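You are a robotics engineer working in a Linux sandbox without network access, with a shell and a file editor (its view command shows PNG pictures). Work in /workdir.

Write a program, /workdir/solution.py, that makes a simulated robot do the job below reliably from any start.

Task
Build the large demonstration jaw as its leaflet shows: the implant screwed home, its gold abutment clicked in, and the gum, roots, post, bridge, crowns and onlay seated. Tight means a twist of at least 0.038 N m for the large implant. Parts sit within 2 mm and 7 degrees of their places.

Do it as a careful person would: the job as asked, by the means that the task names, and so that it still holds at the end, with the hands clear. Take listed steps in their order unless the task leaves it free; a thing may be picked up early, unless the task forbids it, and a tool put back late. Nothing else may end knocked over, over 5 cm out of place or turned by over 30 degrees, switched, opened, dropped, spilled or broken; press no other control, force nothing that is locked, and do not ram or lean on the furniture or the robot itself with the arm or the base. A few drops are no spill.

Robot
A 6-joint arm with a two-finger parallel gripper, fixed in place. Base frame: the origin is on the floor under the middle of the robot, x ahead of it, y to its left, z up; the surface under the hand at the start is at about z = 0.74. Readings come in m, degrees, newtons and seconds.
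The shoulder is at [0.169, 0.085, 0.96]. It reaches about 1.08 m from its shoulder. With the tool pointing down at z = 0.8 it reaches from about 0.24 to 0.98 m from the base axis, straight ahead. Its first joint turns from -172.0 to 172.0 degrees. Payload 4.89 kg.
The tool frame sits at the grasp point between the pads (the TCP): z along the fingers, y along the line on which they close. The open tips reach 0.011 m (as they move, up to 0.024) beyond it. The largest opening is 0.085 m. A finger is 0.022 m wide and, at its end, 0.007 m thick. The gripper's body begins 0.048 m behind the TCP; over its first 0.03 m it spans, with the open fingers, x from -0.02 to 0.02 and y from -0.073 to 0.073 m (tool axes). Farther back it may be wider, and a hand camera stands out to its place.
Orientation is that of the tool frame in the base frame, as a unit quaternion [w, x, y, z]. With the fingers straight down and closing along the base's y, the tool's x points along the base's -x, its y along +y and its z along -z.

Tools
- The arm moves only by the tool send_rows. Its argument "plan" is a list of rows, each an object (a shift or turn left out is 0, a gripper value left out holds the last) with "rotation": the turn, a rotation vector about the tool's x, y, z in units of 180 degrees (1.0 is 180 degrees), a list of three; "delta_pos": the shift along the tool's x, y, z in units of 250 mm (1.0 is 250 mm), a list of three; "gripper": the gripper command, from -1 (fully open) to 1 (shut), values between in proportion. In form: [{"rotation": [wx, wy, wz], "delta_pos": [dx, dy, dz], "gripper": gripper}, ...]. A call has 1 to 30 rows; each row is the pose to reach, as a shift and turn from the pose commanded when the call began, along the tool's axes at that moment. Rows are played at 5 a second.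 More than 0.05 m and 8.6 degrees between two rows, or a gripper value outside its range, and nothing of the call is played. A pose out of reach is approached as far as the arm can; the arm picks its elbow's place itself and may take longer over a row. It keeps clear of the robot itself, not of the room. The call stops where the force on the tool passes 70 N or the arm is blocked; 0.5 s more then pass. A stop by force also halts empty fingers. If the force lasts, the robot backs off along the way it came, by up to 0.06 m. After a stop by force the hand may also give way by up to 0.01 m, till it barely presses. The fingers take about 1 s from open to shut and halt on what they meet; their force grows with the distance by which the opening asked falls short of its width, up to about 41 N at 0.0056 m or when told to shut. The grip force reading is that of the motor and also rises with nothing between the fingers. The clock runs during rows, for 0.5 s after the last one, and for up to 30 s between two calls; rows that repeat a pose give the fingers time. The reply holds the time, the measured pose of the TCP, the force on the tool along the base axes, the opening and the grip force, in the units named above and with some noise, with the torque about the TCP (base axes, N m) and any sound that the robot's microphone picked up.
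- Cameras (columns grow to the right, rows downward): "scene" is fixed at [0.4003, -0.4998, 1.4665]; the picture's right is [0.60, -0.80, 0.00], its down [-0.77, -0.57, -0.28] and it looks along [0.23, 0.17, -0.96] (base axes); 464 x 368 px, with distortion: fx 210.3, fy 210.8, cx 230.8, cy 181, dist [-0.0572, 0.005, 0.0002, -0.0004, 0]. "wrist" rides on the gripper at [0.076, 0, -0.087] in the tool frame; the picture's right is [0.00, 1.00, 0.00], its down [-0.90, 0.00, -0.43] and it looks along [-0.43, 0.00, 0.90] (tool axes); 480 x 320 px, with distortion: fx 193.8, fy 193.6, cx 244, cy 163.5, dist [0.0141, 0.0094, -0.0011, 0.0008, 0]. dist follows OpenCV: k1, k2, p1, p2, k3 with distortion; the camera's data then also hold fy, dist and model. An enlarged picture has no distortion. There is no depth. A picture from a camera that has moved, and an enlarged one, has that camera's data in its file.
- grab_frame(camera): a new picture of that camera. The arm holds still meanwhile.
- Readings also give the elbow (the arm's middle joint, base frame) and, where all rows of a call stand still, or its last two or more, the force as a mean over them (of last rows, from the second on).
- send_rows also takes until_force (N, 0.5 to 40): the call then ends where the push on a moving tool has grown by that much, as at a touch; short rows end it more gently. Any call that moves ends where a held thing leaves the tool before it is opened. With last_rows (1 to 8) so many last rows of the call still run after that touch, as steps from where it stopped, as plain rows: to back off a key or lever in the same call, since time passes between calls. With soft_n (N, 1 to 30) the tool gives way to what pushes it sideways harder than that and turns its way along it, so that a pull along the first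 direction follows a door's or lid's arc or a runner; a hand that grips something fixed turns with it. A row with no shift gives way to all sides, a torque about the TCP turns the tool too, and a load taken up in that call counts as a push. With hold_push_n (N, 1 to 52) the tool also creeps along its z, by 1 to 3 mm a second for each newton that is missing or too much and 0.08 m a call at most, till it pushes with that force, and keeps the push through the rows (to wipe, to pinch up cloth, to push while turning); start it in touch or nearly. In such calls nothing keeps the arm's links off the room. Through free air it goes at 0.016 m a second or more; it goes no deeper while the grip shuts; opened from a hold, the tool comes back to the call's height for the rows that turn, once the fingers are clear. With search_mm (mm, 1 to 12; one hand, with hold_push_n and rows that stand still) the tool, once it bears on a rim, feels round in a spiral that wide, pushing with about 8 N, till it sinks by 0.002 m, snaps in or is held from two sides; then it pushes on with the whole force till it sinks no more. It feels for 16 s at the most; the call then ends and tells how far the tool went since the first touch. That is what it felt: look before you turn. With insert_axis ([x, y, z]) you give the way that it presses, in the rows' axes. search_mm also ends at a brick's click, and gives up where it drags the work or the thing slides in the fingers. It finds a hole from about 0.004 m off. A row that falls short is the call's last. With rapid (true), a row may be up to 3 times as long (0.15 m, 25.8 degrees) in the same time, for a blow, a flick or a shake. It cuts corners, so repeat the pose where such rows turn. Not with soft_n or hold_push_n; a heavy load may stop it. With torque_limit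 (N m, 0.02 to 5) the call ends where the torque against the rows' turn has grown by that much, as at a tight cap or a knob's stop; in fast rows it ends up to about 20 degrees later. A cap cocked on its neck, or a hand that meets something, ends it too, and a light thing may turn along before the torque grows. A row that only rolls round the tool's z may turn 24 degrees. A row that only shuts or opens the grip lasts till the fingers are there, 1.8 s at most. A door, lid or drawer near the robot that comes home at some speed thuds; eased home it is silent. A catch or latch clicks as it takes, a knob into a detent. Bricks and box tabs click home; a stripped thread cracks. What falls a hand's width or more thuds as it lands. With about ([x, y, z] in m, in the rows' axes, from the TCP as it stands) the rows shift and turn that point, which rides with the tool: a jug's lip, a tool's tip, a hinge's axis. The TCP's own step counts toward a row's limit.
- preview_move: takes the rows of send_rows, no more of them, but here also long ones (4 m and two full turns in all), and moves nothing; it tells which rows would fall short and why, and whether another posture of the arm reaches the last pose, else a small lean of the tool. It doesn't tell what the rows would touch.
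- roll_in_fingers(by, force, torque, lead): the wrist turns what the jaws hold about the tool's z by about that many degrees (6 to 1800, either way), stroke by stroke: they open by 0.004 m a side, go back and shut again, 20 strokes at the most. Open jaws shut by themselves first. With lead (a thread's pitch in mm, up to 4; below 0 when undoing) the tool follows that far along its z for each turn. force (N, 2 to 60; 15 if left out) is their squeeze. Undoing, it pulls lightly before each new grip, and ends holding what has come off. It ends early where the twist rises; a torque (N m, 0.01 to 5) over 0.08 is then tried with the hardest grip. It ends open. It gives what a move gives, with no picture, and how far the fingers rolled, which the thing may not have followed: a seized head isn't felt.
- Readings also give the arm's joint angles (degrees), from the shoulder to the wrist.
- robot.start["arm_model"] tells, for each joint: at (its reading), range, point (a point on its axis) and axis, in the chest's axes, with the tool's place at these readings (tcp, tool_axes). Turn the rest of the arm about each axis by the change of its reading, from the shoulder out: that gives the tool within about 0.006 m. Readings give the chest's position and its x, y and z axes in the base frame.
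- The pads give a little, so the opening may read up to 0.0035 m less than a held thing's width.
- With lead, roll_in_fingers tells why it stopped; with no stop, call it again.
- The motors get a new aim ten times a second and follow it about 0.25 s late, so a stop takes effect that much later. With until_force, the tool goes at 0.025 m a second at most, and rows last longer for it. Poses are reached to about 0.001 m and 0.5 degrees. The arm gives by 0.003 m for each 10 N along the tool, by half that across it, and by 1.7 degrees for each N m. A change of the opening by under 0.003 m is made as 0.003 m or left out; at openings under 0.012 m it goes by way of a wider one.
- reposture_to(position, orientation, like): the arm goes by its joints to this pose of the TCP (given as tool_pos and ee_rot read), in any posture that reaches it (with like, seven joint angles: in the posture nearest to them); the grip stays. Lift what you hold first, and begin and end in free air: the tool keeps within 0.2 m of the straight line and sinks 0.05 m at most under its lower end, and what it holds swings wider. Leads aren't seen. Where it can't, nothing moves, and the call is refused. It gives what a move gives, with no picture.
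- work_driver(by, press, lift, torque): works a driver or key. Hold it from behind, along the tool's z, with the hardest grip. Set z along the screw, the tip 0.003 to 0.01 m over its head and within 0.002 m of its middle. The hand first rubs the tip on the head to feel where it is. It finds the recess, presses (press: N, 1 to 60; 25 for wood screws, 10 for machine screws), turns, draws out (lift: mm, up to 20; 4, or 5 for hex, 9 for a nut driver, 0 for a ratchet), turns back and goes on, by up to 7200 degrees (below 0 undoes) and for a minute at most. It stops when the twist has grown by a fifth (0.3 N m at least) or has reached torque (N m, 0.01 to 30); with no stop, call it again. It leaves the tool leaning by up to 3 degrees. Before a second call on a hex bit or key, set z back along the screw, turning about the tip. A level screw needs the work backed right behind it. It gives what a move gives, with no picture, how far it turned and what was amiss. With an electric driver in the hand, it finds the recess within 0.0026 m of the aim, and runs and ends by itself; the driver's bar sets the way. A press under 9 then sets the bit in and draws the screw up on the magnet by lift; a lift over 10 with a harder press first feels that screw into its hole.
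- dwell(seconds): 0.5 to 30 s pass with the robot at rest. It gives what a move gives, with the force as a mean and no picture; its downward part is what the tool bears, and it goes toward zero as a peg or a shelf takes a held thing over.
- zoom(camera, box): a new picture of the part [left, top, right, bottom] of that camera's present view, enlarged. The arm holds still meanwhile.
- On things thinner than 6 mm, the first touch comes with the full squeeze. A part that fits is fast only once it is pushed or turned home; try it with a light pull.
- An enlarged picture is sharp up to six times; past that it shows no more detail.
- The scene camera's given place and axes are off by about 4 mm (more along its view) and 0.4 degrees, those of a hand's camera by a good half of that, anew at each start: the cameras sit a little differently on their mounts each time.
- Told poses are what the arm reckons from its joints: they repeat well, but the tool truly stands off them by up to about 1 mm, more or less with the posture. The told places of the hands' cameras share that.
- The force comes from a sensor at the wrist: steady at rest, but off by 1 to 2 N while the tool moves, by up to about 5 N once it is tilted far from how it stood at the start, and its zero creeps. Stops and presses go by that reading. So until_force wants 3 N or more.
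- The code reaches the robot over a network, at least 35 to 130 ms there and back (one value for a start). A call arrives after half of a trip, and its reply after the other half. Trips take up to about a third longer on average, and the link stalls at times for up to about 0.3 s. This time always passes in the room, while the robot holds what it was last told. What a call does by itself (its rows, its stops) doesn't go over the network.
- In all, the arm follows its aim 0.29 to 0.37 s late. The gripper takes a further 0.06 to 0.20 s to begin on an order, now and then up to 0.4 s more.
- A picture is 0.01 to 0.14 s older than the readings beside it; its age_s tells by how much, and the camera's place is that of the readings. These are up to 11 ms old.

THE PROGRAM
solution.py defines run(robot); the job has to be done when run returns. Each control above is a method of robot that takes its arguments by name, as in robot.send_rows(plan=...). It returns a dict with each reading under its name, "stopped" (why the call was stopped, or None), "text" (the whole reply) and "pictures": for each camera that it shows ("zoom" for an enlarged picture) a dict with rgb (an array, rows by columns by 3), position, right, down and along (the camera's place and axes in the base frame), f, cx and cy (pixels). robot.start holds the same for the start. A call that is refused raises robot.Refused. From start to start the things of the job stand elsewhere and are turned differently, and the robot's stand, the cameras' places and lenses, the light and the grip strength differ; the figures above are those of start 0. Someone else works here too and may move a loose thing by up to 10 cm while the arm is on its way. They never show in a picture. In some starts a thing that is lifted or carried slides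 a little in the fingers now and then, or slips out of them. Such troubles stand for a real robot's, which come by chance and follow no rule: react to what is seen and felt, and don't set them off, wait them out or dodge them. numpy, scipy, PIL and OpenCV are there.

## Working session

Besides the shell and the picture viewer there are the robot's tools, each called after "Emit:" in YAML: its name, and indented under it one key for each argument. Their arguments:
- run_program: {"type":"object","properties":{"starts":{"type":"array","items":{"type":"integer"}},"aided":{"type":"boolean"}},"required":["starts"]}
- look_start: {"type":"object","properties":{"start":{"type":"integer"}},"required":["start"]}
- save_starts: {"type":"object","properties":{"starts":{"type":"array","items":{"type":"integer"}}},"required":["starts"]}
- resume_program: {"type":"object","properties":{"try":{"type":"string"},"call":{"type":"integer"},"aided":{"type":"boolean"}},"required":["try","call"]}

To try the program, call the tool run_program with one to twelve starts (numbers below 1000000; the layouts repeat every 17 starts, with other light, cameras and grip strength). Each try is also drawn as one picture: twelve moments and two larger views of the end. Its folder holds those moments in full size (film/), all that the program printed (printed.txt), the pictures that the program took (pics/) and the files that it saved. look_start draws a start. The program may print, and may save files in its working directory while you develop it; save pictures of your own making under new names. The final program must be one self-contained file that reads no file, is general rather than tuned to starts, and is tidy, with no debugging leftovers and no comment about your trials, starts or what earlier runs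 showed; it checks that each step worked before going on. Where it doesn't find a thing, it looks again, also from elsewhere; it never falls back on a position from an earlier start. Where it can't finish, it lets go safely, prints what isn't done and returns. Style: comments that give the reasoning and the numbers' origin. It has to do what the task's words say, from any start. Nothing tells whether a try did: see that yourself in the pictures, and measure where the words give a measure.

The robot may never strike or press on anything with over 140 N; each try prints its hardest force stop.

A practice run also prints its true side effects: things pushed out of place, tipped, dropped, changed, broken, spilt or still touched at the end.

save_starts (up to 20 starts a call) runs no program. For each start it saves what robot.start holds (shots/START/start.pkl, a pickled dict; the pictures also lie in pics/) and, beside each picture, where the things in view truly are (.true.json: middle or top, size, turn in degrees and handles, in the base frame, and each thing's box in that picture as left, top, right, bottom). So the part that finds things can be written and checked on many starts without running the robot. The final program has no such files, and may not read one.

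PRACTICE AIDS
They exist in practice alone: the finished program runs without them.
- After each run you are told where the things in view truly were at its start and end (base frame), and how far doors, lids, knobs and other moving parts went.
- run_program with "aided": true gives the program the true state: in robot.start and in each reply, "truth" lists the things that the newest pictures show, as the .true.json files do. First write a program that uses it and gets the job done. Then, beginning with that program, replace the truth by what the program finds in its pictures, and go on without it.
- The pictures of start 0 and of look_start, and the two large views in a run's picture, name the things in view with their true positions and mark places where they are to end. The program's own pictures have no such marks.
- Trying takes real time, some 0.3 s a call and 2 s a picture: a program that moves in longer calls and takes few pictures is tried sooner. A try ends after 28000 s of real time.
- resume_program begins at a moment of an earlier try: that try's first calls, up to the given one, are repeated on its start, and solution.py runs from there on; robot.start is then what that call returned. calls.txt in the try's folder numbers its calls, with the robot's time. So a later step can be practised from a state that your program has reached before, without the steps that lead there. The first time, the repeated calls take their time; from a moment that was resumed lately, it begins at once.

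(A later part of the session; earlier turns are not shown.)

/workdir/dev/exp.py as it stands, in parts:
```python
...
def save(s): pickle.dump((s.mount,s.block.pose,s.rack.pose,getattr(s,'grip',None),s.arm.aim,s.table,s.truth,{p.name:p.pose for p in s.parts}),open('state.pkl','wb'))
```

Emit:
run_program:
  starts: [145,146,147,148,149,150,151,152,153,154]

```text
start 145: the program ran to its end; ended at 885 s after 511 calls; force stops 0; side effects: none; picture: runs/061_start145/film.png
truly, at the start (base frame, m): demonstration jaw block middle [0.673, -0.388, 0.769], turned -84.0 degrees; gum strip middle [0.793, -0.359, 0.745], turned -89.0 degrees; hollow canine root middle [0.688, -0.068, 0.763], turned 10.0 degrees; premolar root middle [0.749, -0.569, 0.769], turned -50.0 degrees; molar root middle [0.51, -0.337, 0.769], turned 167.0 degrees; drilled molar middle [0.517, -0.138, 0.769], turned 143.0 degrees; core post middle [0.57, -0.258, 0.776], turned -90.0 degrees; molar onlay middle [0.569, -0.54, 0.779], turned -90.0 degrees; large bridge middle [0.663, -0.216, 0.753], turned -159.0 degrees; large pointed crown middle [0.847, -0.507, 0.756], turned -15.0 degrees; large implant crown middle [0.801, -0.539, 0.753], turned 162.0 degrees; large implant middle [0.761, -0.162, 0.747], turned 141.0 degrees; implant abutment middle [0.57, -0.446, 0.779], turned -90.0 degrees; root rack middle [0.57, -0.375, 0.758], turned -90.0 degrees; address label middle [0.772, -0.045, 0.815], turned -90.0 degrees; blue mailer right inner wall middle [0.63, 0.013, 0.741], turned to 0.0 degrees (shut 90.0, open 0.0)
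truly, at the end (base frame, m): demonstration jaw block middle [0.672, -0.387, 0.769], turned -84.0 degrees; gum strip middle [0.673, -0.387, 0.797], turned -84.0 degrees; hollow canine root middle [0.665, -0.317, 0.784], turned 96.0 degrees; drilled molar middle [0.679, -0.455, 0.79], turned -84.0 degrees; molar onlay middle [0.679, -0.456, 0.823], turned -86.0 degrees; large bridge middle [0.673, -0.397, 0.82], turned -83.0 degrees; large pointed crown middle [0.665, -0.317, 0.822], turned -84.0 degrees; large implant crown middle [0.668, -0.341, 0.821], turned -85.0 degrees; large implant middle [0.668, -0.341, 0.786], turned 100.0 degrees; root rack middle [0.57, -0.375, 0.758], turned -90.0 degrees; address label middle [0.772, -0.045, 0.815], turned -90.0 degrees; label feeder middle [0.806, -0.045, 0.777], turned -90.0 degrees; blue mailer right inner wall middle [0.63, 0.013, 0.741], turned to 0.0 degrees (shut 90.0, open 0.0); demonstration jaw leaflet middle [0.99, -0.352, 0.873], turned -94.0 degrees; blue mailer right wall top middle [0.63, 0.045, 0.741], turned to 0.0 degrees (shut 90.0, open 0.0); blue mailer right outer wall middle [0.63, 0.077, 0.741], turned to -0.0 degrees (shut 90.0, open 0.0)
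truly, parts that move: blue mailer right inner wall turns from 90 (shut) to 0 (open) degrees: 0 at the start, 0 to 0 on the way, 0 at the end; blue mailer right front ear turns from 90 (shut) to 0 (open) degrees: -0 at the start, -0 to -0 on the way, -0 at the end; blue mailer right wall top turns from 90 (shut) to 0 (open) degrees: 0 at the start, 0 to 0 on the way, 0 at the end; blue mailer right outer wall turns from 90 (shut) to 0 (open) degrees: -0 at the start, -0 to -0 on the way, -0 at the end; blue mailer right lid wing turns from 90 (shut) to 0 (open) degrees: 0 at the start, 0 to 0 on the way, 0 at the end; blue mailer front wall turns from 90 (shut) to 0 (open) degrees: 0 at the start, 0 to 0 on the way, 0 at the end; blue mailer lid turns from 90 (shut) to 0 (open) degrees: -0 at the start, -0 to -0 on the way, -0 at the end
bridge: the fingers did not close on the bridge
The jaw is built.

start 146: the program ran to its end; ended at 950 s after 533 calls; force stops 0; side effects: none; picture: runs/061_start146/film.png
truly, at the start (base frame, m): demonstration jaw block middle [0.609, -0.464, 0.769], turned -88.0 degrees; gum strip middle [0.714, -0.502, 0.745], turned -84.0 degrees; hollow canine root middle [0.609, -0.319, 0.763], turned -25.0 degrees; premolar root middle [0.636, -0.627, 0.769], turned -73.0 degrees; molar root middle [0.8, -0.445, 0.769], turned -11.0 degrees; drilled molar middle [0.442, -0.357, 0.769], turned 60.0 degrees; core post middle [0.51, -0.385, 0.776], turned -89.0 degrees; molar onlay middle [0.514, -0.666, 0.779], turned -89.0 degrees; large bridge middle [0.574, -0.215, 0.753], turned 44.0 degrees; large pointed crown middle [0.58, -0.64, 0.756], turned 135.0 degrees; large implant crown middle [0.713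, -0.659, 0.753], turned -9.0 degrees; large implant middle [0.446, -0.6, 0.747], turned 131.0 degrees; implant abutment middle [0.513, -0.573, 0.779], turned -89.0 degrees; address label middle [0.722, -0.145, 0.815], turned -90.0 degrees; blue mailer right inner wall middle [0.58, -0.087, 0.741], turned to 0.0 degrees (shut 90.0, open 0.0); blue mailer right wall top middle [0.58, -0.055, 0.741], turned to 0.0 degrees (shut 90.0, open 0.0)
truly, at the end (base frame, m): demonstration jaw block middle [0.609, -0.464, 0.769], turned -88.0 degrees; gum strip middle [0.609, -0.464, 0.797], turned -88.0 degrees; hollow canine root middle [0.605, -0.394, 0.784], turned -88.0 degrees; molar onlay middle [0.611, -0.532, 0.823], turned -89.0 degrees; large bridge middle [0.608, -0.473, 0.82], turned -87.0 degrees; large pointed crown middle [0.605, -0.393, 0.822], turned -86.0 degrees; large implant crown middle [0.607, -0.418, 0.821], turned -88.0 degrees; large implant middle [0.607, -0.418, 0.786], turned 96.0 degrees; root rack middle [0.512, -0.502, 0.758], turned -89.0 degrees; label feeder middle [0.756, -0.145, 0.777], turned -90.0 degrees; blue mailer right inner wall middle [0.58, -0.087, 0.741], turned to 0.0 degrees (shut 90.0, open 0.0); blue mailer right wall top middle [0.58, -0.055, 0.741], turned to 0.0 degrees (shut 90.0, open 0.0); blue mailer right outer wall middle [0.58, -0.023, 0.741], turned to -0.0 degrees (shut 90.0, open 0.0); blue mailer right front ear middle [0.493, -0.016, 0.741], turned to -0.0 degrees (shut 90.0, open 0.0); blue mailer right back ear middle [0.667, -0.016, 0.741], turned to 0.0 degrees (shut 90.0, open 0.0); demonstration jaw leaflet middle [0.977, -0.425, 0.873], turned -77.0 degrees
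truly, parts that move: blue mailer right inner wall turns from 90 (shut) to 0 (open) degrees: 0 at the start, 0 to 0 on the way, 0 at the end; blue mailer right wall top turns from 90 (shut) to 0 (open) degrees: 0 at the start, 0 to 0 on the way, 0 at the end; blue mailer right front ear turns from 90 (shut) to 0 (open) degrees: -0 at the start, -0 to -0 on the way, -0 at the end; blue mailer right outer wall turns from 90 (shut) to 0 (open) degrees: -0 at the start, -0 to -0 on the way, -0 at the end; blue mailer front wall turns from 90 (shut) to 0 (open) degrees: 0 at the start, 0 to 0 on the way, 0 at the end; blue mailer right back ear turns from 90 (shut) to 0 (open) degrees: 0 at the start, 0 to 0 on the way, 0 at the end; blue mailer right lid wing turns from 90 (shut) to 0 (open) degrees: 0 at the start, 0 to 0 on the way, 0 at the end; blue mailer lid turns from 90 (shut) to 0 (open) degrees: -0 at the start, -0 to -0 on the way, -0 at the end
bridge: the bridge has moved
The jaw is built.

start 147: the program ran to its end; ended at 949 s after 547 calls; force stops 0; side effects: none; picture: runs/061_start147/film.png
truly, at the start (base frame, m): demonstration jaw block middle [0.597, -0.416, 0.769], turned -91.0 degrees; gum strip middle [0.697, -0.395, 0.745], turned -87.0 degrees; hollow canine root middle [0.734, -0.421, 0.751], turned 167.0 degrees; premolar root middle [0.413, -0.481, 0.769], turned -177.0 degrees; molar root middle [0.598, -0.192, 0.769], turned 91.0 degrees; drilled molar middle [0.594, -0.244, 0.769], turned 57.0 degrees; core post middle [0.51, -0.232, 0.776], turned -90.0 degrees; molar onlay middle [0.512, -0.514, 0.779], turned -90.0 degrees; large bridge middle [0.668, -0.209, 0.753], turned -84.0 degrees; large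 pointed crown middle [0.764, -0.437, 0.756], turned 134.0 degrees; large implant crown middle [0.425, -0.307, 0.753], turned 30.0 degrees; large implant middle [0.445, -0.538, 0.747], turned -161.0 degrees; implant abutment middle [0.511, -0.42, 0.779], turned -90.0 degrees; root rack middle [0.511, -0.35, 0.758], turned -90.0 degrees
truly, at the end (base frame, m): demonstration jaw block middle [0.596, -0.416, 0.769], turned -91.0 degrees; gum strip middle [0.597, -0.416, 0.797], turned -91.0 degrees; hollow canine root middle [0.598, -0.346, 0.784], turned -91.0 degrees; molar onlay middle [0.595, -0.484, 0.823], turned -93.0 degrees; large bridge middle [0.596, -0.425, 0.82], turned -91.0 degrees; large pointed crown middle [0.598, -0.345, 0.822], turned -91.0 degrees; large implant crown middle [0.598, -0.37, 0.821], turned -91.0 degrees; large implant middle [0.598, -0.369, 0.786], turned 122.0 degrees; root rack middle [0.511, -0.35, 0.758], turned -90.0 degrees; address label middle [0.672, -0.045, 0.815], turned -90.0 degrees; label feeder middle [0.706, -0.045, 0.777], turned -90.0 degrees; demonstration jaw leaflet middle [0.914, -0.352, 0.873], turned -95.0 degrees; blue mailer right inner wall middle [0.53, 0.013, 0.741], turned to 0.0 degrees (shut 90.0, open 0.0); blue mailer right wall top middle [0.53, 0.045, 0.741], turned to 0.0 degrees (shut 90.0, open 0.0)
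truly, parts that move: blue mailer right wall top turns from 90 (shut) to 0 (open) degrees: 0 at the start, 0 to 0 on the way, 0 at the end; blue mailer right inner wall turns from 90 (shut) to 0 (open) degrees: 0 at the start, 0 to 0 on the way, 0 at the end; blue mailer right back ear turns from 90 (shut) to 0 (open) degrees: 0 at the start, 0 to 0 on the way, 0 at the end; blue mailer right front ear turns from 90 (shut) to 0 (open) degrees: -0 at the start, -0 to -0 on the way, -0 at the end; blue mailer right outer wall turns from 90 (shut) to 0 (open) degrees: -0 at the start, -0 to -0 on the way, -0 at the end; blue mailer right lid wing turns from 90 (shut) to 0 (open) degrees: 0 at the start, 0 to 0 on the way, 0 at the end
The jaw is built.

start 148: the program ran to its end; ended at 813 s after 440 calls; force stops 0; side effects: none; picture: runs/061_start148/film.png
truly, at the start (base frame, m): demonstration jaw block middle [0.518, -0.554, 0.769], turned -97.0 degrees; gum strip middle [0.632, -0.57, 0.745], turned -87.0 degrees; hollow canine root middle [0.469, -0.767, 0.763], turned -174.0 degrees; premolar root middle [0.371, -0.628, 0.769], turned -168.0 degrees; molar root middle [0.357, -0.71, 0.769], turned -2.0 degrees; drilled molar middle [0.419, -0.598, 0.774], turned -90.0 degrees; core post middle [0.42, -0.458, 0.776], turned -90.0 degrees; molar onlay middle [0.419, -0.739, 0.779], turned -90.0 degrees; large bridge middle [0.616, -0.382, 0.753], turned -33.0 degrees; large pointed crown middle [0.346, -0.479, 0.756], turned 99.0 degrees; large implant crown middle [0.355, -0.79, 0.753], turned 21.0 degrees; large implant middle [0.664, -0.753, 0.747], turned 35.0 degrees; implant abutment middle [0.42, -0.646, 0.779], turned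 -90.0 degrees
truly, at the end (base frame, m): demonstration jaw block middle [0.518, -0.553, 0.769], turned -97.0 degrees; gum strip middle [0.518, -0.554, 0.797], turned -97.0 degrees; hollow canine root middle [0.527, -0.484, 0.784], turned 83.0 degrees; drilled molar middle [0.509, -0.621, 0.79], turned -98.0 degrees; molar onlay middle [0.509, -0.621, 0.823], turned -99.0 degrees; large bridge middle [0.516, -0.563, 0.82], turned -97.0 degrees; large pointed crown middle [0.527, -0.484, 0.822], turned -96.0 degrees; large implant crown middle [0.524, -0.508, 0.821], turned -98.0 degrees; root rack middle [0.42, -0.575, 0.758], turned -90.0 degrees; address label middle [0.622, -0.245, 0.815], turned -90.0 degrees; label feeder middle [0.656, -0.245, 0.777], turned -90.0 degrees; blue mailer right inner wall middle [0.48, -0.187, 0.741], turned to 0.0 degrees (shut 90.0, open 0.0); demonstration jaw leaflet middle [0.824, -0.553, 0.873], turned -92.0 degrees; blue mailer right wall top middle [0.48, -0.155, 0.741], turned to 0.0 degrees (shut 90.0, open 0.0); blue mailer right outer wall middle [0.48, -0.123, 0.741], turned to -0.0 degrees (shut 90.0, open 0.0); blue mailer right back ear middle [0.567, -0.116, 0.741], turned to 0.0 degrees (shut 90.0, open 0.0)
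truly, parts that move: blue mailer right outer wall turns from 90 (shut) to 0 (open) degrees: -0 at the start, -0 to -0 on the way, -0 at the end; blue mailer right wall top turns from 90 (shut) to 0 (open) degrees: 0 at the start, 0 to 0 on the way, 0 at the end; blue mailer right front ear turns from 90 (shut) to 0 (open) degrees: -0 at the start, -0 to -0 on the way, -0 at the end; blue mailer right inner wall turns from 90 (shut) to 0 (open) degrees: 0 at the start, 0 to 0 on the way, 0 at the end; blue mailer right lid wing turns from 90 (shut) to 0 (open) degrees: 0 at the start, 0 to 0 on the way, 0 at the end; blue mailer right back ear turns from 90 (shut) to 0 (open) degrees: 0 at the start, 0 to 0 on the way, 0 at the end
The jaw is built.

start 149: the program ran to its end; ended at 877 s after 485 calls; force stops 0; side effects: none; picture: runs/061_start149/film.png
truly, at the start (base frame, m): demonstration jaw block middle [0.535, -0.466, 0.769], turned -96.0 degrees; gum strip middle [0.653, -0.483, 0.745], turned -92.0 degrees; hollow canine root middle [0.358, -0.399, 0.763], turned 112.0 degrees; premolar root middle [0.357, -0.556, 0.769], turned -8.0 degrees; molar root middle [0.477, -0.282, 0.769], turned -169.0 degrees; drilled molar middle [0.653, -0.319, 0.769], turned 46.0 degrees; core post middle [0.42, -0.358, 0.776], turned -90.0 degrees; molar onlay middle [0.419, -0.639, 0.779], turned -90.0 degrees; large bridge middle [0.476, -0.221, 0.753], turned 11.0 degrees; large pointed crown middle [0.356, -0.644, 0.756], turned 103.0 degrees; large implant crown middle [0.714, -0.42, 0.753], turned 176.0 degrees; large implant middle [0.63, -0.262, 0.747], turned 22.0 degrees; implant abutment middle [0.42, -0.546, 0.779], turned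 -90.0 degrees; address label middle [0.622, -0.145, 0.815], turned -90.0 degrees; label feeder middle [0.656, -0.145, 0.777], turned -90.0 degrees; blue mailer right inner wall middle [0.48, -0.087, 0.741], turned to 0.0 degrees (shut 90.0, open 0.0)
truly, at the end (base frame, m): demonstration jaw block middle [0.535, -0.466, 0.769], turned -96.0 degrees; gum strip middle [0.535, -0.466, 0.797], turned -95.0 degrees; hollow canine root middle [0.542, -0.396, 0.784], turned -95.0 degrees; molar onlay middle [0.529, -0.533, 0.823], turned -97.0 degrees; large bridge middle [0.534, -0.475, 0.82], turned -95.0 degrees; large pointed crown middle [0.543, -0.395, 0.822], turned -95.0 degrees; large implant crown middle [0.54, -0.42, 0.821], turned -95.0 degrees; root rack middle [0.42, -0.475, 0.758], turned -90.0 degrees; blue mailer right inner wall middle [0.48, -0.087, 0.741], turned to 0.0 degrees (shut 90.0, open 0.0); demonstration jaw leaflet middle [0.864, -0.379, 0.873], turned -85.0 degrees; blue mailer right wall top middle [0.48, -0.055, 0.741], turned to 0.0 degrees (shut 90.0, open 0.0); blue mailer right outer wall middle [0.48, -0.023, 0.741], turned to -0.0 degrees (shut 90.0, open 0.0); blue mailer right back ear middle [0.567, -0.016, 0.741], turned to 0.0 degrees (shut 90.0, open 0.0); blue mailer right front ear middle [0.393, -0.016, 0.741], turned to -0.0 degrees (shut 90.0, open 0.0)
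truly, parts that move: blue mailer right inner wall turns from 90 (shut) to 0 (open) degrees: 0 at the start, 0 to 0 on the way, 0 at the end; blue mailer right outer wall turns from 90 (shut) to 0 (open) degrees: -0 at the start, -0 to -0 on the way, -0 at the end; blue mailer right front ear turns from 90 (shut) to 0 (open) degrees: -0 at the start, -0 to -0 on the way, -0 at the end; blue mailer right wall top turns from 90 (shut) to 0 (open) degrees: 0 at the start, 0 to 0 on the way, 0 at the end; blue mailer right back ear turns from 90 (shut) to 0 (open) degrees: 0 at the start, 0 to 0 on the way, 0 at the end
The jaw is built.

start 150: the program ran to its end; ended at 1170 s after 660 calls; force stops 0; side effects: none; picture: runs/061_start150/film.png
truly, at the start (base frame, m): demonstration jaw block middle [0.559, -0.38, 0.769], turned -93.0 degrees; gum strip middle [0.651, -0.386, 0.745], turned -86.0 degrees; hollow canine root middle [0.713, -0.499, 0.763], turned 32.0 degrees; premolar root middle [0.421, -0.332, 0.769], turned -66.0 degrees; molar root middle [0.404, -0.564, 0.769], turned 38.0 degrees; drilled molar middle [0.409, -0.412, 0.769], turned 179.0 degrees; core post middle [0.47, -0.308, 0.776], turned -90.0 degrees; molar onlay middle [0.47, -0.589, 0.779], turned -90.0 degrees; large bridge middle [0.666, -0.219, 0.753], turned 166.0 degrees; large pointed crown middle [0.785, -0.423, 0.756], turned 21.0 degrees; large implant crown middle [0.648, -0.542, 0.753], turned -21.0 degrees; large implant middle [0.758, -0.291, 0.747], turned 89.0 degrees; implant abutment middle [0.47, -0.496, 0.779], turned -90.0 degrees; root rack middle [0.47, -0.425, 0.758], turned -90.0 degrees
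truly, at the end (base frame, m): demonstration jaw block middle [0.559, -0.38, 0.769], turned -93.0 degrees; gum strip middle [0.56, -0.38, 0.797], turned -93.0 degrees; hollow canine root middle [0.563, -0.31, 0.784], turned -93.0 degrees; molar onlay middle [0.556, -0.448, 0.823], turned -94.0 degrees; large bridge middle [0.559, -0.389, 0.82], turned -93.0 degrees; large pointed crown middle [0.563, -0.309, 0.822], turned -92.0 degrees; large implant crown middle [0.562, -0.334, 0.821], turned -93.0 degrees; large implant middle [0.562, -0.333, 0.786], turned 90.0 degrees; root rack middle [0.47, -0.425, 0.758], turned -90.0 degrees; address label middle [0.672, -0.095, 0.815], turned -90.0 degrees; label feeder middle [0.706, -0.095, 0.777], turned -90.0 degrees; blue mailer right inner wall middle [0.53, -0.037, 0.741], turned to 0.0 degrees (shut 90.0, open 0.0); blue mailer right wall top middle [0.53, -0.005, 0.741], turned to 0.0 degrees (shut 90.0, open 0.0); blue mailer right outer wall middle [0.53, 0.027, 0.741], turned to -0.0 degrees (shut 90.0, open 0.0); blue mailer right front ear middle [0.443, 0.034, 0.741], turned to -0.0 degrees (shut 90.0, open 0.0); blue mailer right back ear middle [0.617, 0.034, 0.741], turned to 0.0 degrees (shut 90.0, open 0.0)
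truly, parts that move: blue mailer right front ear turns from 90 (shut) to 0 (open) degrees: -0 at the start, -0 to -0 on the way, -0 at the end; blue mailer right inner wall turns from 90 (shut) to 0 (open) degrees: 0 at the start, 0 to 0 on the way, 0 at the end; blue mailer right wall top turns from 90 (shut) to 0 (open) degrees: 0 at the start, 0 to 0 on the way, 0 at the end; blue mailer right back ear turns from 90 (shut) to 0 (open) degrees: 0 at the start, 0 to 0 on the way, 0 at the end; blue mailer front wall turns from 90 (shut) to 0 (open) degrees: 0 at the start, 0 to 0 on the way, 0 at the end; blue mailer back wall turns from 90 (shut) to 0 (open) degrees: -0 at the start, -0 to -0 on the way, -0 at the end; blue mailer tuck flap turns from 90 (shut) to 0 (open) degrees: -0 at the start, -0 to -0 on the way, -0 at the end; blue mailer right outer wall turns from 90 (shut) to 0 (open) degrees: -0 at the start, -0 to -0 on the way, -0 at the end
pointed crown: the arm was stopped on its way (stopped in row 12: the held thing left the tool; the commanded pose is now the measured one)
The jaw is built.

start 151: the program ran to its end; ended at 792 s after 440 calls; force stops 0; side effects: none; picture: runs/061_start151/film.png
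truly, at the start (base frame, m): demonstration jaw block middle [0.581, -0.514, 0.769], turned -91.0 degrees; gum strip middle [0.694, -0.594, 0.745], turned -102.0 degrees; hollow canine root middle [0.75, -0.427, 0.763], turned -164.0 degrees; premolar root middle [0.512, -0.555, 0.769], turned -161.0 degrees; molar root middle [0.413, -0.529, 0.769], turned -67.0 degrees; drilled molar middle [0.395, -0.637, 0.769], turned 62.0 degrees; core post middle [0.47, -0.408, 0.776], turned -90.0 degrees; molar onlay middle [0.47, -0.689, 0.779], turned -90.0 degrees; large bridge middle [0.457, -0.261, 0.753], turned -36.0 degrees; large pointed crown middle [0.54, -0.71, 0.756], turned 106.0 degrees; large implant crown middle [0.453, -0.744, 0.753], turned -70.0 degrees; large implant middle [0.731, -0.575, 0.753], turned -7.0 degrees; implant abutment middle [0.47, -0.596, 0.779], turned -90.0 degrees; address label middle [0.672, -0.195, 0.815], turned -90.0 degrees; blue mailer middle [0.53, 0.04, 0.741], turned -90.0 degrees; blue mailer right outer wall middle [0.53, -0.073, 0.741], turned to -0.0 degrees (shut 90.0, open 0.0)
truly, at the end (base frame, m): demonstration jaw block middle [0.581, -0.513, 0.769], turned -91.0 degrees; gum strip middle [0.581, -0.513, 0.797], turned -91.0 degrees; hollow canine root middle [0.582, -0.443, 0.784], turned 89.0 degrees; drilled molar middle [0.579, -0.582, 0.79], turned -92.0 degrees; molar onlay middle [0.58, -0.582, 0.823], turned -93.0 degrees; large bridge middle [0.58, -0.522, 0.82], turned -91.0 degrees; large pointed crown middle [0.581, -0.443, 0.822], turned -91.0 degrees; large implant crown middle [0.582, -0.467, 0.821], turned -91.0 degrees; large implant middle [0.581, -0.467, 0.786], turned 88.0 degrees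; root rack middle [0.47, -0.525, 0.758], turned -90.0 degrees; address label middle [0.672, -0.195, 0.815], turned -90.0 degrees; label feeder middle [0.706, -0.195, 0.777], turned -90.0 degrees; blue mailer right inner wall middle [0.53, -0.137, 0.741], turned to 0.0 degrees (shut 90.0, open 0.0); blue mailer right wall top middle [0.53, -0.105, 0.741], turned to 0.0 degrees (shut 90.0, open 0.0); demonstration jaw leaflet middle [0.918, -0.441, 0.873], turned -88.0 degrees; blue mailer right outer wall middle [0.53, -0.073, 0.741], turned to -0.0 degrees (shut 90.0, open 0.0)
truly, parts that move: blue mailer right outer wall turns from 90 (shut) to 0 (open) degrees: -0 at the start, -0 to -0 on the way, -0 at the end; blue mailer right front ear turns from 90 (shut) to 0 (open) degrees: -0 at the start, -0 to -0 on the way, -0 at the end; blue mailer right wall top turns from 90 (shut) to 0 (open) degrees: 0 at the start, 0 to 0 on the way, 0 at the end; blue mailer right inner wall turns from 90 (shut) to 0 (open) degrees: 0 at the start, 0 to 0 on the way, 0 at the end; blue mailer right back ear turns from 90 (shut) to 0 (open) degrees: 0 at the start, 0 to 0 on the way, 0 at the end
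The jaw is built.

start 152: the program ran to its end; ended at 1030 s after 579 calls; force stops 0; side effects: none; picture: runs/061_start152/film.png
truly, at the start (base frame, m): demonstration jaw block middle [0.685, -0.475, 0.769], turned -90.0 degrees; gum strip middle [0.798, -0.466, 0.745], turned -82.0 degrees; hollow canine root middle [0.624, -0.616, 0.763], turned 124.0 degrees; premolar root middle [0.507, -0.654, 0.769], turned 55.0 degrees; molar root middle [0.678, -0.285, 0.769], turned 4.0 degrees; drilled molar middle [0.711, -0.635, 0.769], turned -120.0 degrees; core post middle [0.57, -0.358, 0.776], turned -90.0 degrees; molar onlay middle [0.57, -0.639, 0.779], turned -90.0 degrees; large bridge middle [0.761, -0.294, 0.753], turned 84.0 degrees; large pointed crown middle [0.779, -0.615, 0.756], turned 47.0 degrees; large implant crown middle [0.506, -0.603, 0.753], turned 68.0 degrees; large implant middle [0.617, -0.359, 0.747], turned 89.0 degrees; implant abutment middle [0.57, -0.546, 0.779], turned -90.0 degrees; blue mailer right inner wall middle [0.63, -0.087, 0.741], turned to 0.0 degrees (shut 90.0, open 0.0); blue mailer right front ear middle [0.543, -0.016, 0.741], turned to -0.0 degrees (shut 90.0, open 0.0); address label middle [0.772, -0.145, 0.815], turned -90.0 degrees
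truly, at the end (base frame, m): demonstration jaw block middle [0.685, -0.474, 0.769], turned -90.0 degrees; gum strip middle [0.685, -0.475, 0.797], turned -90.0 degrees; hollow canine root middle [0.685, -0.404, 0.784], turned -90.0 degrees; molar onlay middle [0.685, -0.543, 0.823], turned -92.0 degrees; large bridge middle [0.685, -0.484, 0.82], turned -89.0 degrees; large pointed crown middle [0.685, -0.404, 0.822], turned -90.0 degrees; large implant crown middle [0.685, -0.428, 0.821], turned -90.0 degrees; large implant middle [0.685, -0.428, 0.786], turned 93.0 degrees; root rack middle [0.57, -0.475, 0.758], turned -90.0 degrees; address label middle [0.772, -0.145, 0.815], turned -90.0 degrees; label feeder middle [0.806, -0.145, 0.777], turned -90.0 degrees; blue mailer right inner wall middle [0.63, -0.087, 0.741], turned to 0.0 degrees (shut 90.0, open 0.0); blue mailer right wall top middle [0.63, -0.055, 0.741], turned to 0.0 degrees (shut 90.0, open 0.0); demonstration jaw leaflet middle [1.017, -0.459, 0.873], turned -102.0 degrees; blue mailer right outer wall middle [0.63, -0.023, 0.741], turned to -0.0 degrees (shut 90.0, open 0.0); blue mailer right back ear middle [0.717, -0.016, 0.741], turned to 0.0 degrees (shut 90.0, open 0.0)
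truly, parts that move: blue mailer right inner wall turns from 90 (shut) to 0 (open) degrees: 0 at the start, 0 to 0 on the way, 0 at the end; blue mailer right front ear turns from 90 (shut) to 0 (open) degrees: -0 at the start, -0 to -0 on the way, -0 at the end; blue mailer right outer wall turns from 90 (shut) to 0 (open) degrees: -0 at the start, -0 to -0 on the way, -0 at the end; blue mailer right wall top turns from 90 (shut) to 0 (open) degrees: 0 at the start, 0 to 0 on the way, 0 at the end; blue mailer right back ear turns from 90 (shut) to 0 (open) degrees: 0 at the start, 0 to 0 on the way, 0 at the end; blue mailer right lid wing turns from 90 (shut) to 0 (open) degrees: 0 at the start, 0 to 0 on the way, 0 at the end; blue mailer front wall turns from 90 (shut) to 0 (open) degrees: 0 at the start, 0 to 0 on the way, 0 at the end; blue mailer back wall turns from 90 (shut) to 0 (open) degrees: -0 at the start, -0 to -0 on the way, -0 at the end
bridge: the fingers did not close on the bridge
The jaw is built.

start 153: the program ran to its end; ended at 913 s after 506 calls; force stops 0; side effects: none; picture: runs/061_start153/film.png
truly, at the start (base frame, m): demonstration jaw block middle [0.522, -0.601, 0.769], turned -91.0 degrees; gum strip middle [0.614, -0.592, 0.745], turned -87.0 degrees; hollow canine root middle [0.581, -0.458, 0.763], turned -16.0 degrees; premolar root middle [0.69, -0.775, 0.769], turned 6.0 degrees; molar root middle [0.728, -0.554, 0.769], turned 118.0 degrees; drilled molar middle [0.506, -0.79, 0.769], turned -71.0 degrees; core post middle [0.421, -0.457, 0.776], turned -91.0 degrees; molar onlay middle [0.417, -0.739, 0.779], turned -91.0 degrees; large bridge middle [0.591, -0.385, 0.753], turned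 136.0 degrees; large pointed crown middle [0.344, -0.424, 0.756], turned 177.0 degrees; large implant crown middle [0.561, -0.764, 0.753], turned 100.0 degrees; large implant middle [0.348, -0.487, 0.747], turned -14.0 degrees; address label middle [0.622, -0.245, 0.815], turned -90.0 degrees; blue mailer right wall top middle [0.48, -0.155, 0.741], turned to 0.0 degrees (shut 90.0, open 0.0); blue mailer right inner wall middle [0.48, -0.187, 0.741], turned to 0.0 degrees (shut 90.0, open 0.0); blue mailer right outer wall middle [0.48, -0.123, 0.741], turned to -0.0 degrees (shut 90.0, open 0.0)
truly, at the end (base frame, m): demonstration jaw block middle [0.522, -0.6, 0.769], turned -92.0 degrees; gum strip middle [0.522, -0.6, 0.797], turned -92.0 degrees; drilled molar middle [0.52, -0.669, 0.79], turned -92.0 degrees; molar onlay middle [0.521, -0.669, 0.823], turned -93.0 degrees; large bridge middle [0.522, -0.61, 0.82], turned -90.0 degrees; large pointed crown middle [0.524, -0.53, 0.822], turned -91.0 degrees; large implant crown middle [0.524, -0.554, 0.821], turned -92.0 degrees; large implant middle [0.523, -0.554, 0.786], turned 94.0 degrees; root rack middle [0.419, -0.574, 0.758], turned -91.0 degrees; address label middle [0.622, -0.245, 0.815], turned -90.0 degrees; label feeder middle [0.656, -0.245, 0.777], turned -90.0 degrees; blue mailer right inner wall middle [0.48, -0.187, 0.741], turned to 0.0 degrees (shut 90.0, open 0.0); demonstration jaw leaflet middle [0.865, -0.522, 0.873], turned -89.0 degrees; blue mailer right wall top middle [0.48, -0.155, 0.741], turned to 0.0 degrees (shut 90.0, open 0.0); blue mailer right outer wall middle [0.48, -0.123, 0.741], turned to -0.0 degrees (shut 90.0, open 0.0)
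truly, parts that move: blue mailer right wall top turns from 90 (shut) to 0 (open) degrees: 0 at the start, 0 to 0 on the way, 0 at the end; blue mailer right inner wall turns from 90 (shut) to 0 (open) degrees: 0 at the start, 0 to 0 on the way, 0 at the end; blue mailer right outer wall turns from 90 (shut) to 0 (open) degrees: -0 at the start, -0 to -0 on the way, -0 at the end; blue mailer right front ear turns from 90 (shut) to 0 (open) degrees: -0 at the start, -0 to -0 on the way, -0 at the end; blue mailer right back ear turns from 90 (shut) to 0 (open) degrees: 0 at the start, 0 to 0 on the way, 0 at the end; blue mailer right lid wing turns from 90 (shut) to 0 (open) degrees: 0 at the start, 0 to 0 on the way, 0 at the end
The jaw is built.

start 154: the program ran to its end; ended at 874 s after 514 calls; force stops 0; side effects: none; picture: runs/061_start154/film.png
truly, at the start (base frame, m): demonstration jaw block middle [0.622, -0.375, 0.769], turned -86.0 degrees; gum strip middle [0.728, -0.429, 0.745], turned -91.0 degrees; hollow canine root middle [0.498, -0.189, 0.763], turned 23.0 degrees; premolar root middle [0.457, -0.476, 0.769], turned -151.0 degrees; molar root middle [0.461, -0.275, 0.769], turned 153.0 degrees; drilled molar middle [0.748, -0.189, 0.769], turned 82.0 degrees; core post middle [0.52, -0.308, 0.776], turned -90.0 degrees; molar onlay middle [0.52, -0.589, 0.779], turned -90.0 degrees; large bridge middle [0.578, -0.156, 0.753], turned -67.0 degrees; large pointed crown middle [0.457, -0.393, 0.756], turned -59.0 degrees; large implant crown middle [0.635, -0.59, 0.753], turned 47.0 degrees; large implant middle [0.76, -0.275, 0.747], turned 92.0 degrees; blue mailer right outer wall middle [0.58, 0.027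, 0.741], turned to -0.0 degrees (shut 90.0, open 0.0); blue mailer right wall top middle [0.58, -0.005, 0.741], turned to 0.0 degrees (shut 90.0, open 0.0); blue mailer right front ear middle [0.493, 0.034, 0.741], turned to -0.0 degrees (shut 90.0, open 0.0); blue mailer middle [0.58, 0.14, 0.741], turned -90.0 degrees
truly, at the end (base frame, m): demonstration jaw block middle [0.645, -0.314, 0.769], turned -86.0 degrees; gum strip middle [0.645, -0.313, 0.797], turned -86.0 degrees; drilled molar middle [0.65, -0.382, 0.79], turned -87.0 degrees; molar onlay middle [0.65, -0.381, 0.823], turned -87.0 degrees; large bridge middle [0.646, -0.323, 0.82], turned -86.0 degrees; large pointed crown middle [0.64, -0.243, 0.822], turned -86.0 degrees; large implant crown middle [0.642, -0.268, 0.821], turned -86.0 degrees; large implant middle [0.642, -0.268, 0.786], turned 98.0 degrees; address label middle [0.722, -0.095, 0.815], turned -90.0 degrees; label feeder middle [0.756, -0.095, 0.777], turned -90.0 degrees; blue mailer right inner wall middle [0.58, -0.037, 0.741], turned to 0.0 degrees (shut 90.0, open 0.0); root rack middle [0.52, -0.425, 0.758], turned -90.0 degrees; blue mailer right wall top middle [0.58, -0.005, 0.741], turned to 0.0 degrees (shut 90.0, open 0.0); blue mailer right outer wall middle [0.58, 0.027, 0.741], turned to -0.0 degrees (shut 90.0, open 0.0); blue mailer right back ear middle [0.667, 0.034, 0.741], turned to 0.0 degrees (shut 90.0, open 0.0); blue mailer right front ear middle [0.493, 0.034, 0.741], turned to -0.0 degrees (shut 90.0, open 0.0)
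truly, parts that move: blue mailer right outer wall turns from 90 (shut) to 0 (open) degrees: -0 at the start, -0 to -0 on the way, -0 at the end; blue mailer right wall top turns from 90 (shut) to 0 (open) degrees: 0 at the start, 0 to 0 on the way, 0 at the end; blue mailer right front ear turns from 90 (shut) to 0 (open) degrees: -0 at the start, -0 to -0 on the way, -0 at the end; blue mailer front wall turns from 90 (shut) to 0 (open) degrees: 0 at the start, 0 to 0 on the way, 0 at the end; blue mailer right inner wall turns from 90 (shut) to 0 (open) degrees: 0 at the start, 0 to 0 on the way, 0 at the end; blue mailer right back ear turns from 90 (shut) to 0 (open) degrees: 0 at the start, 0 to 0 on the way, 0 at the end; blue mailer right lid wing turns from 90 (shut) to 0 (open) degrees: 0 at the start, 0 to 0 on the way, 0 at the end; blue mailer lid turns from 90 (shut) to 0 (open) degrees: -0 at the start, -0 to -0 on the way, -0 at the end
implant: the block has moved
The jaw is built.
```

```bash
cd /workdir; cp solution.py dev/good_061.py.txt; ls runs/061_start145 runs/061_start145/film; python - <<'E'
from PIL import Image, ImageDraw
import glob
ims=[]
for k in range(145,155):
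    im=Image.open(f'/workdir/runs/061_start{k}/film.png').convert('RGB')
    w,h=im.size
    c=im.crop((660,600,1260,1000)).resize((600,400))
    ImageDraw.Draw(c).text((4,385),str(k),fill=(255,0,0)); ims.append(c)
S=Image.new('RGB',(1800,1600))
for i,c in enumerate(ims): S.paste(c,((i%3)*600,(i//3)*400))
S.save('/workdir/dev/ends061.png')
E
```

```text
runs/061_start145:
calls.txt
film
film.png
pics
printed.txt
solution.py

runs/061_start145/film:
00_0s.png
01_53s.png
02_72s.png
03_131s.png
04_168s.png
05_257s.png
06_335s.png
07_400s.png
08_496s.png
09_615s.png
10_727s.png
11_885s.png
```

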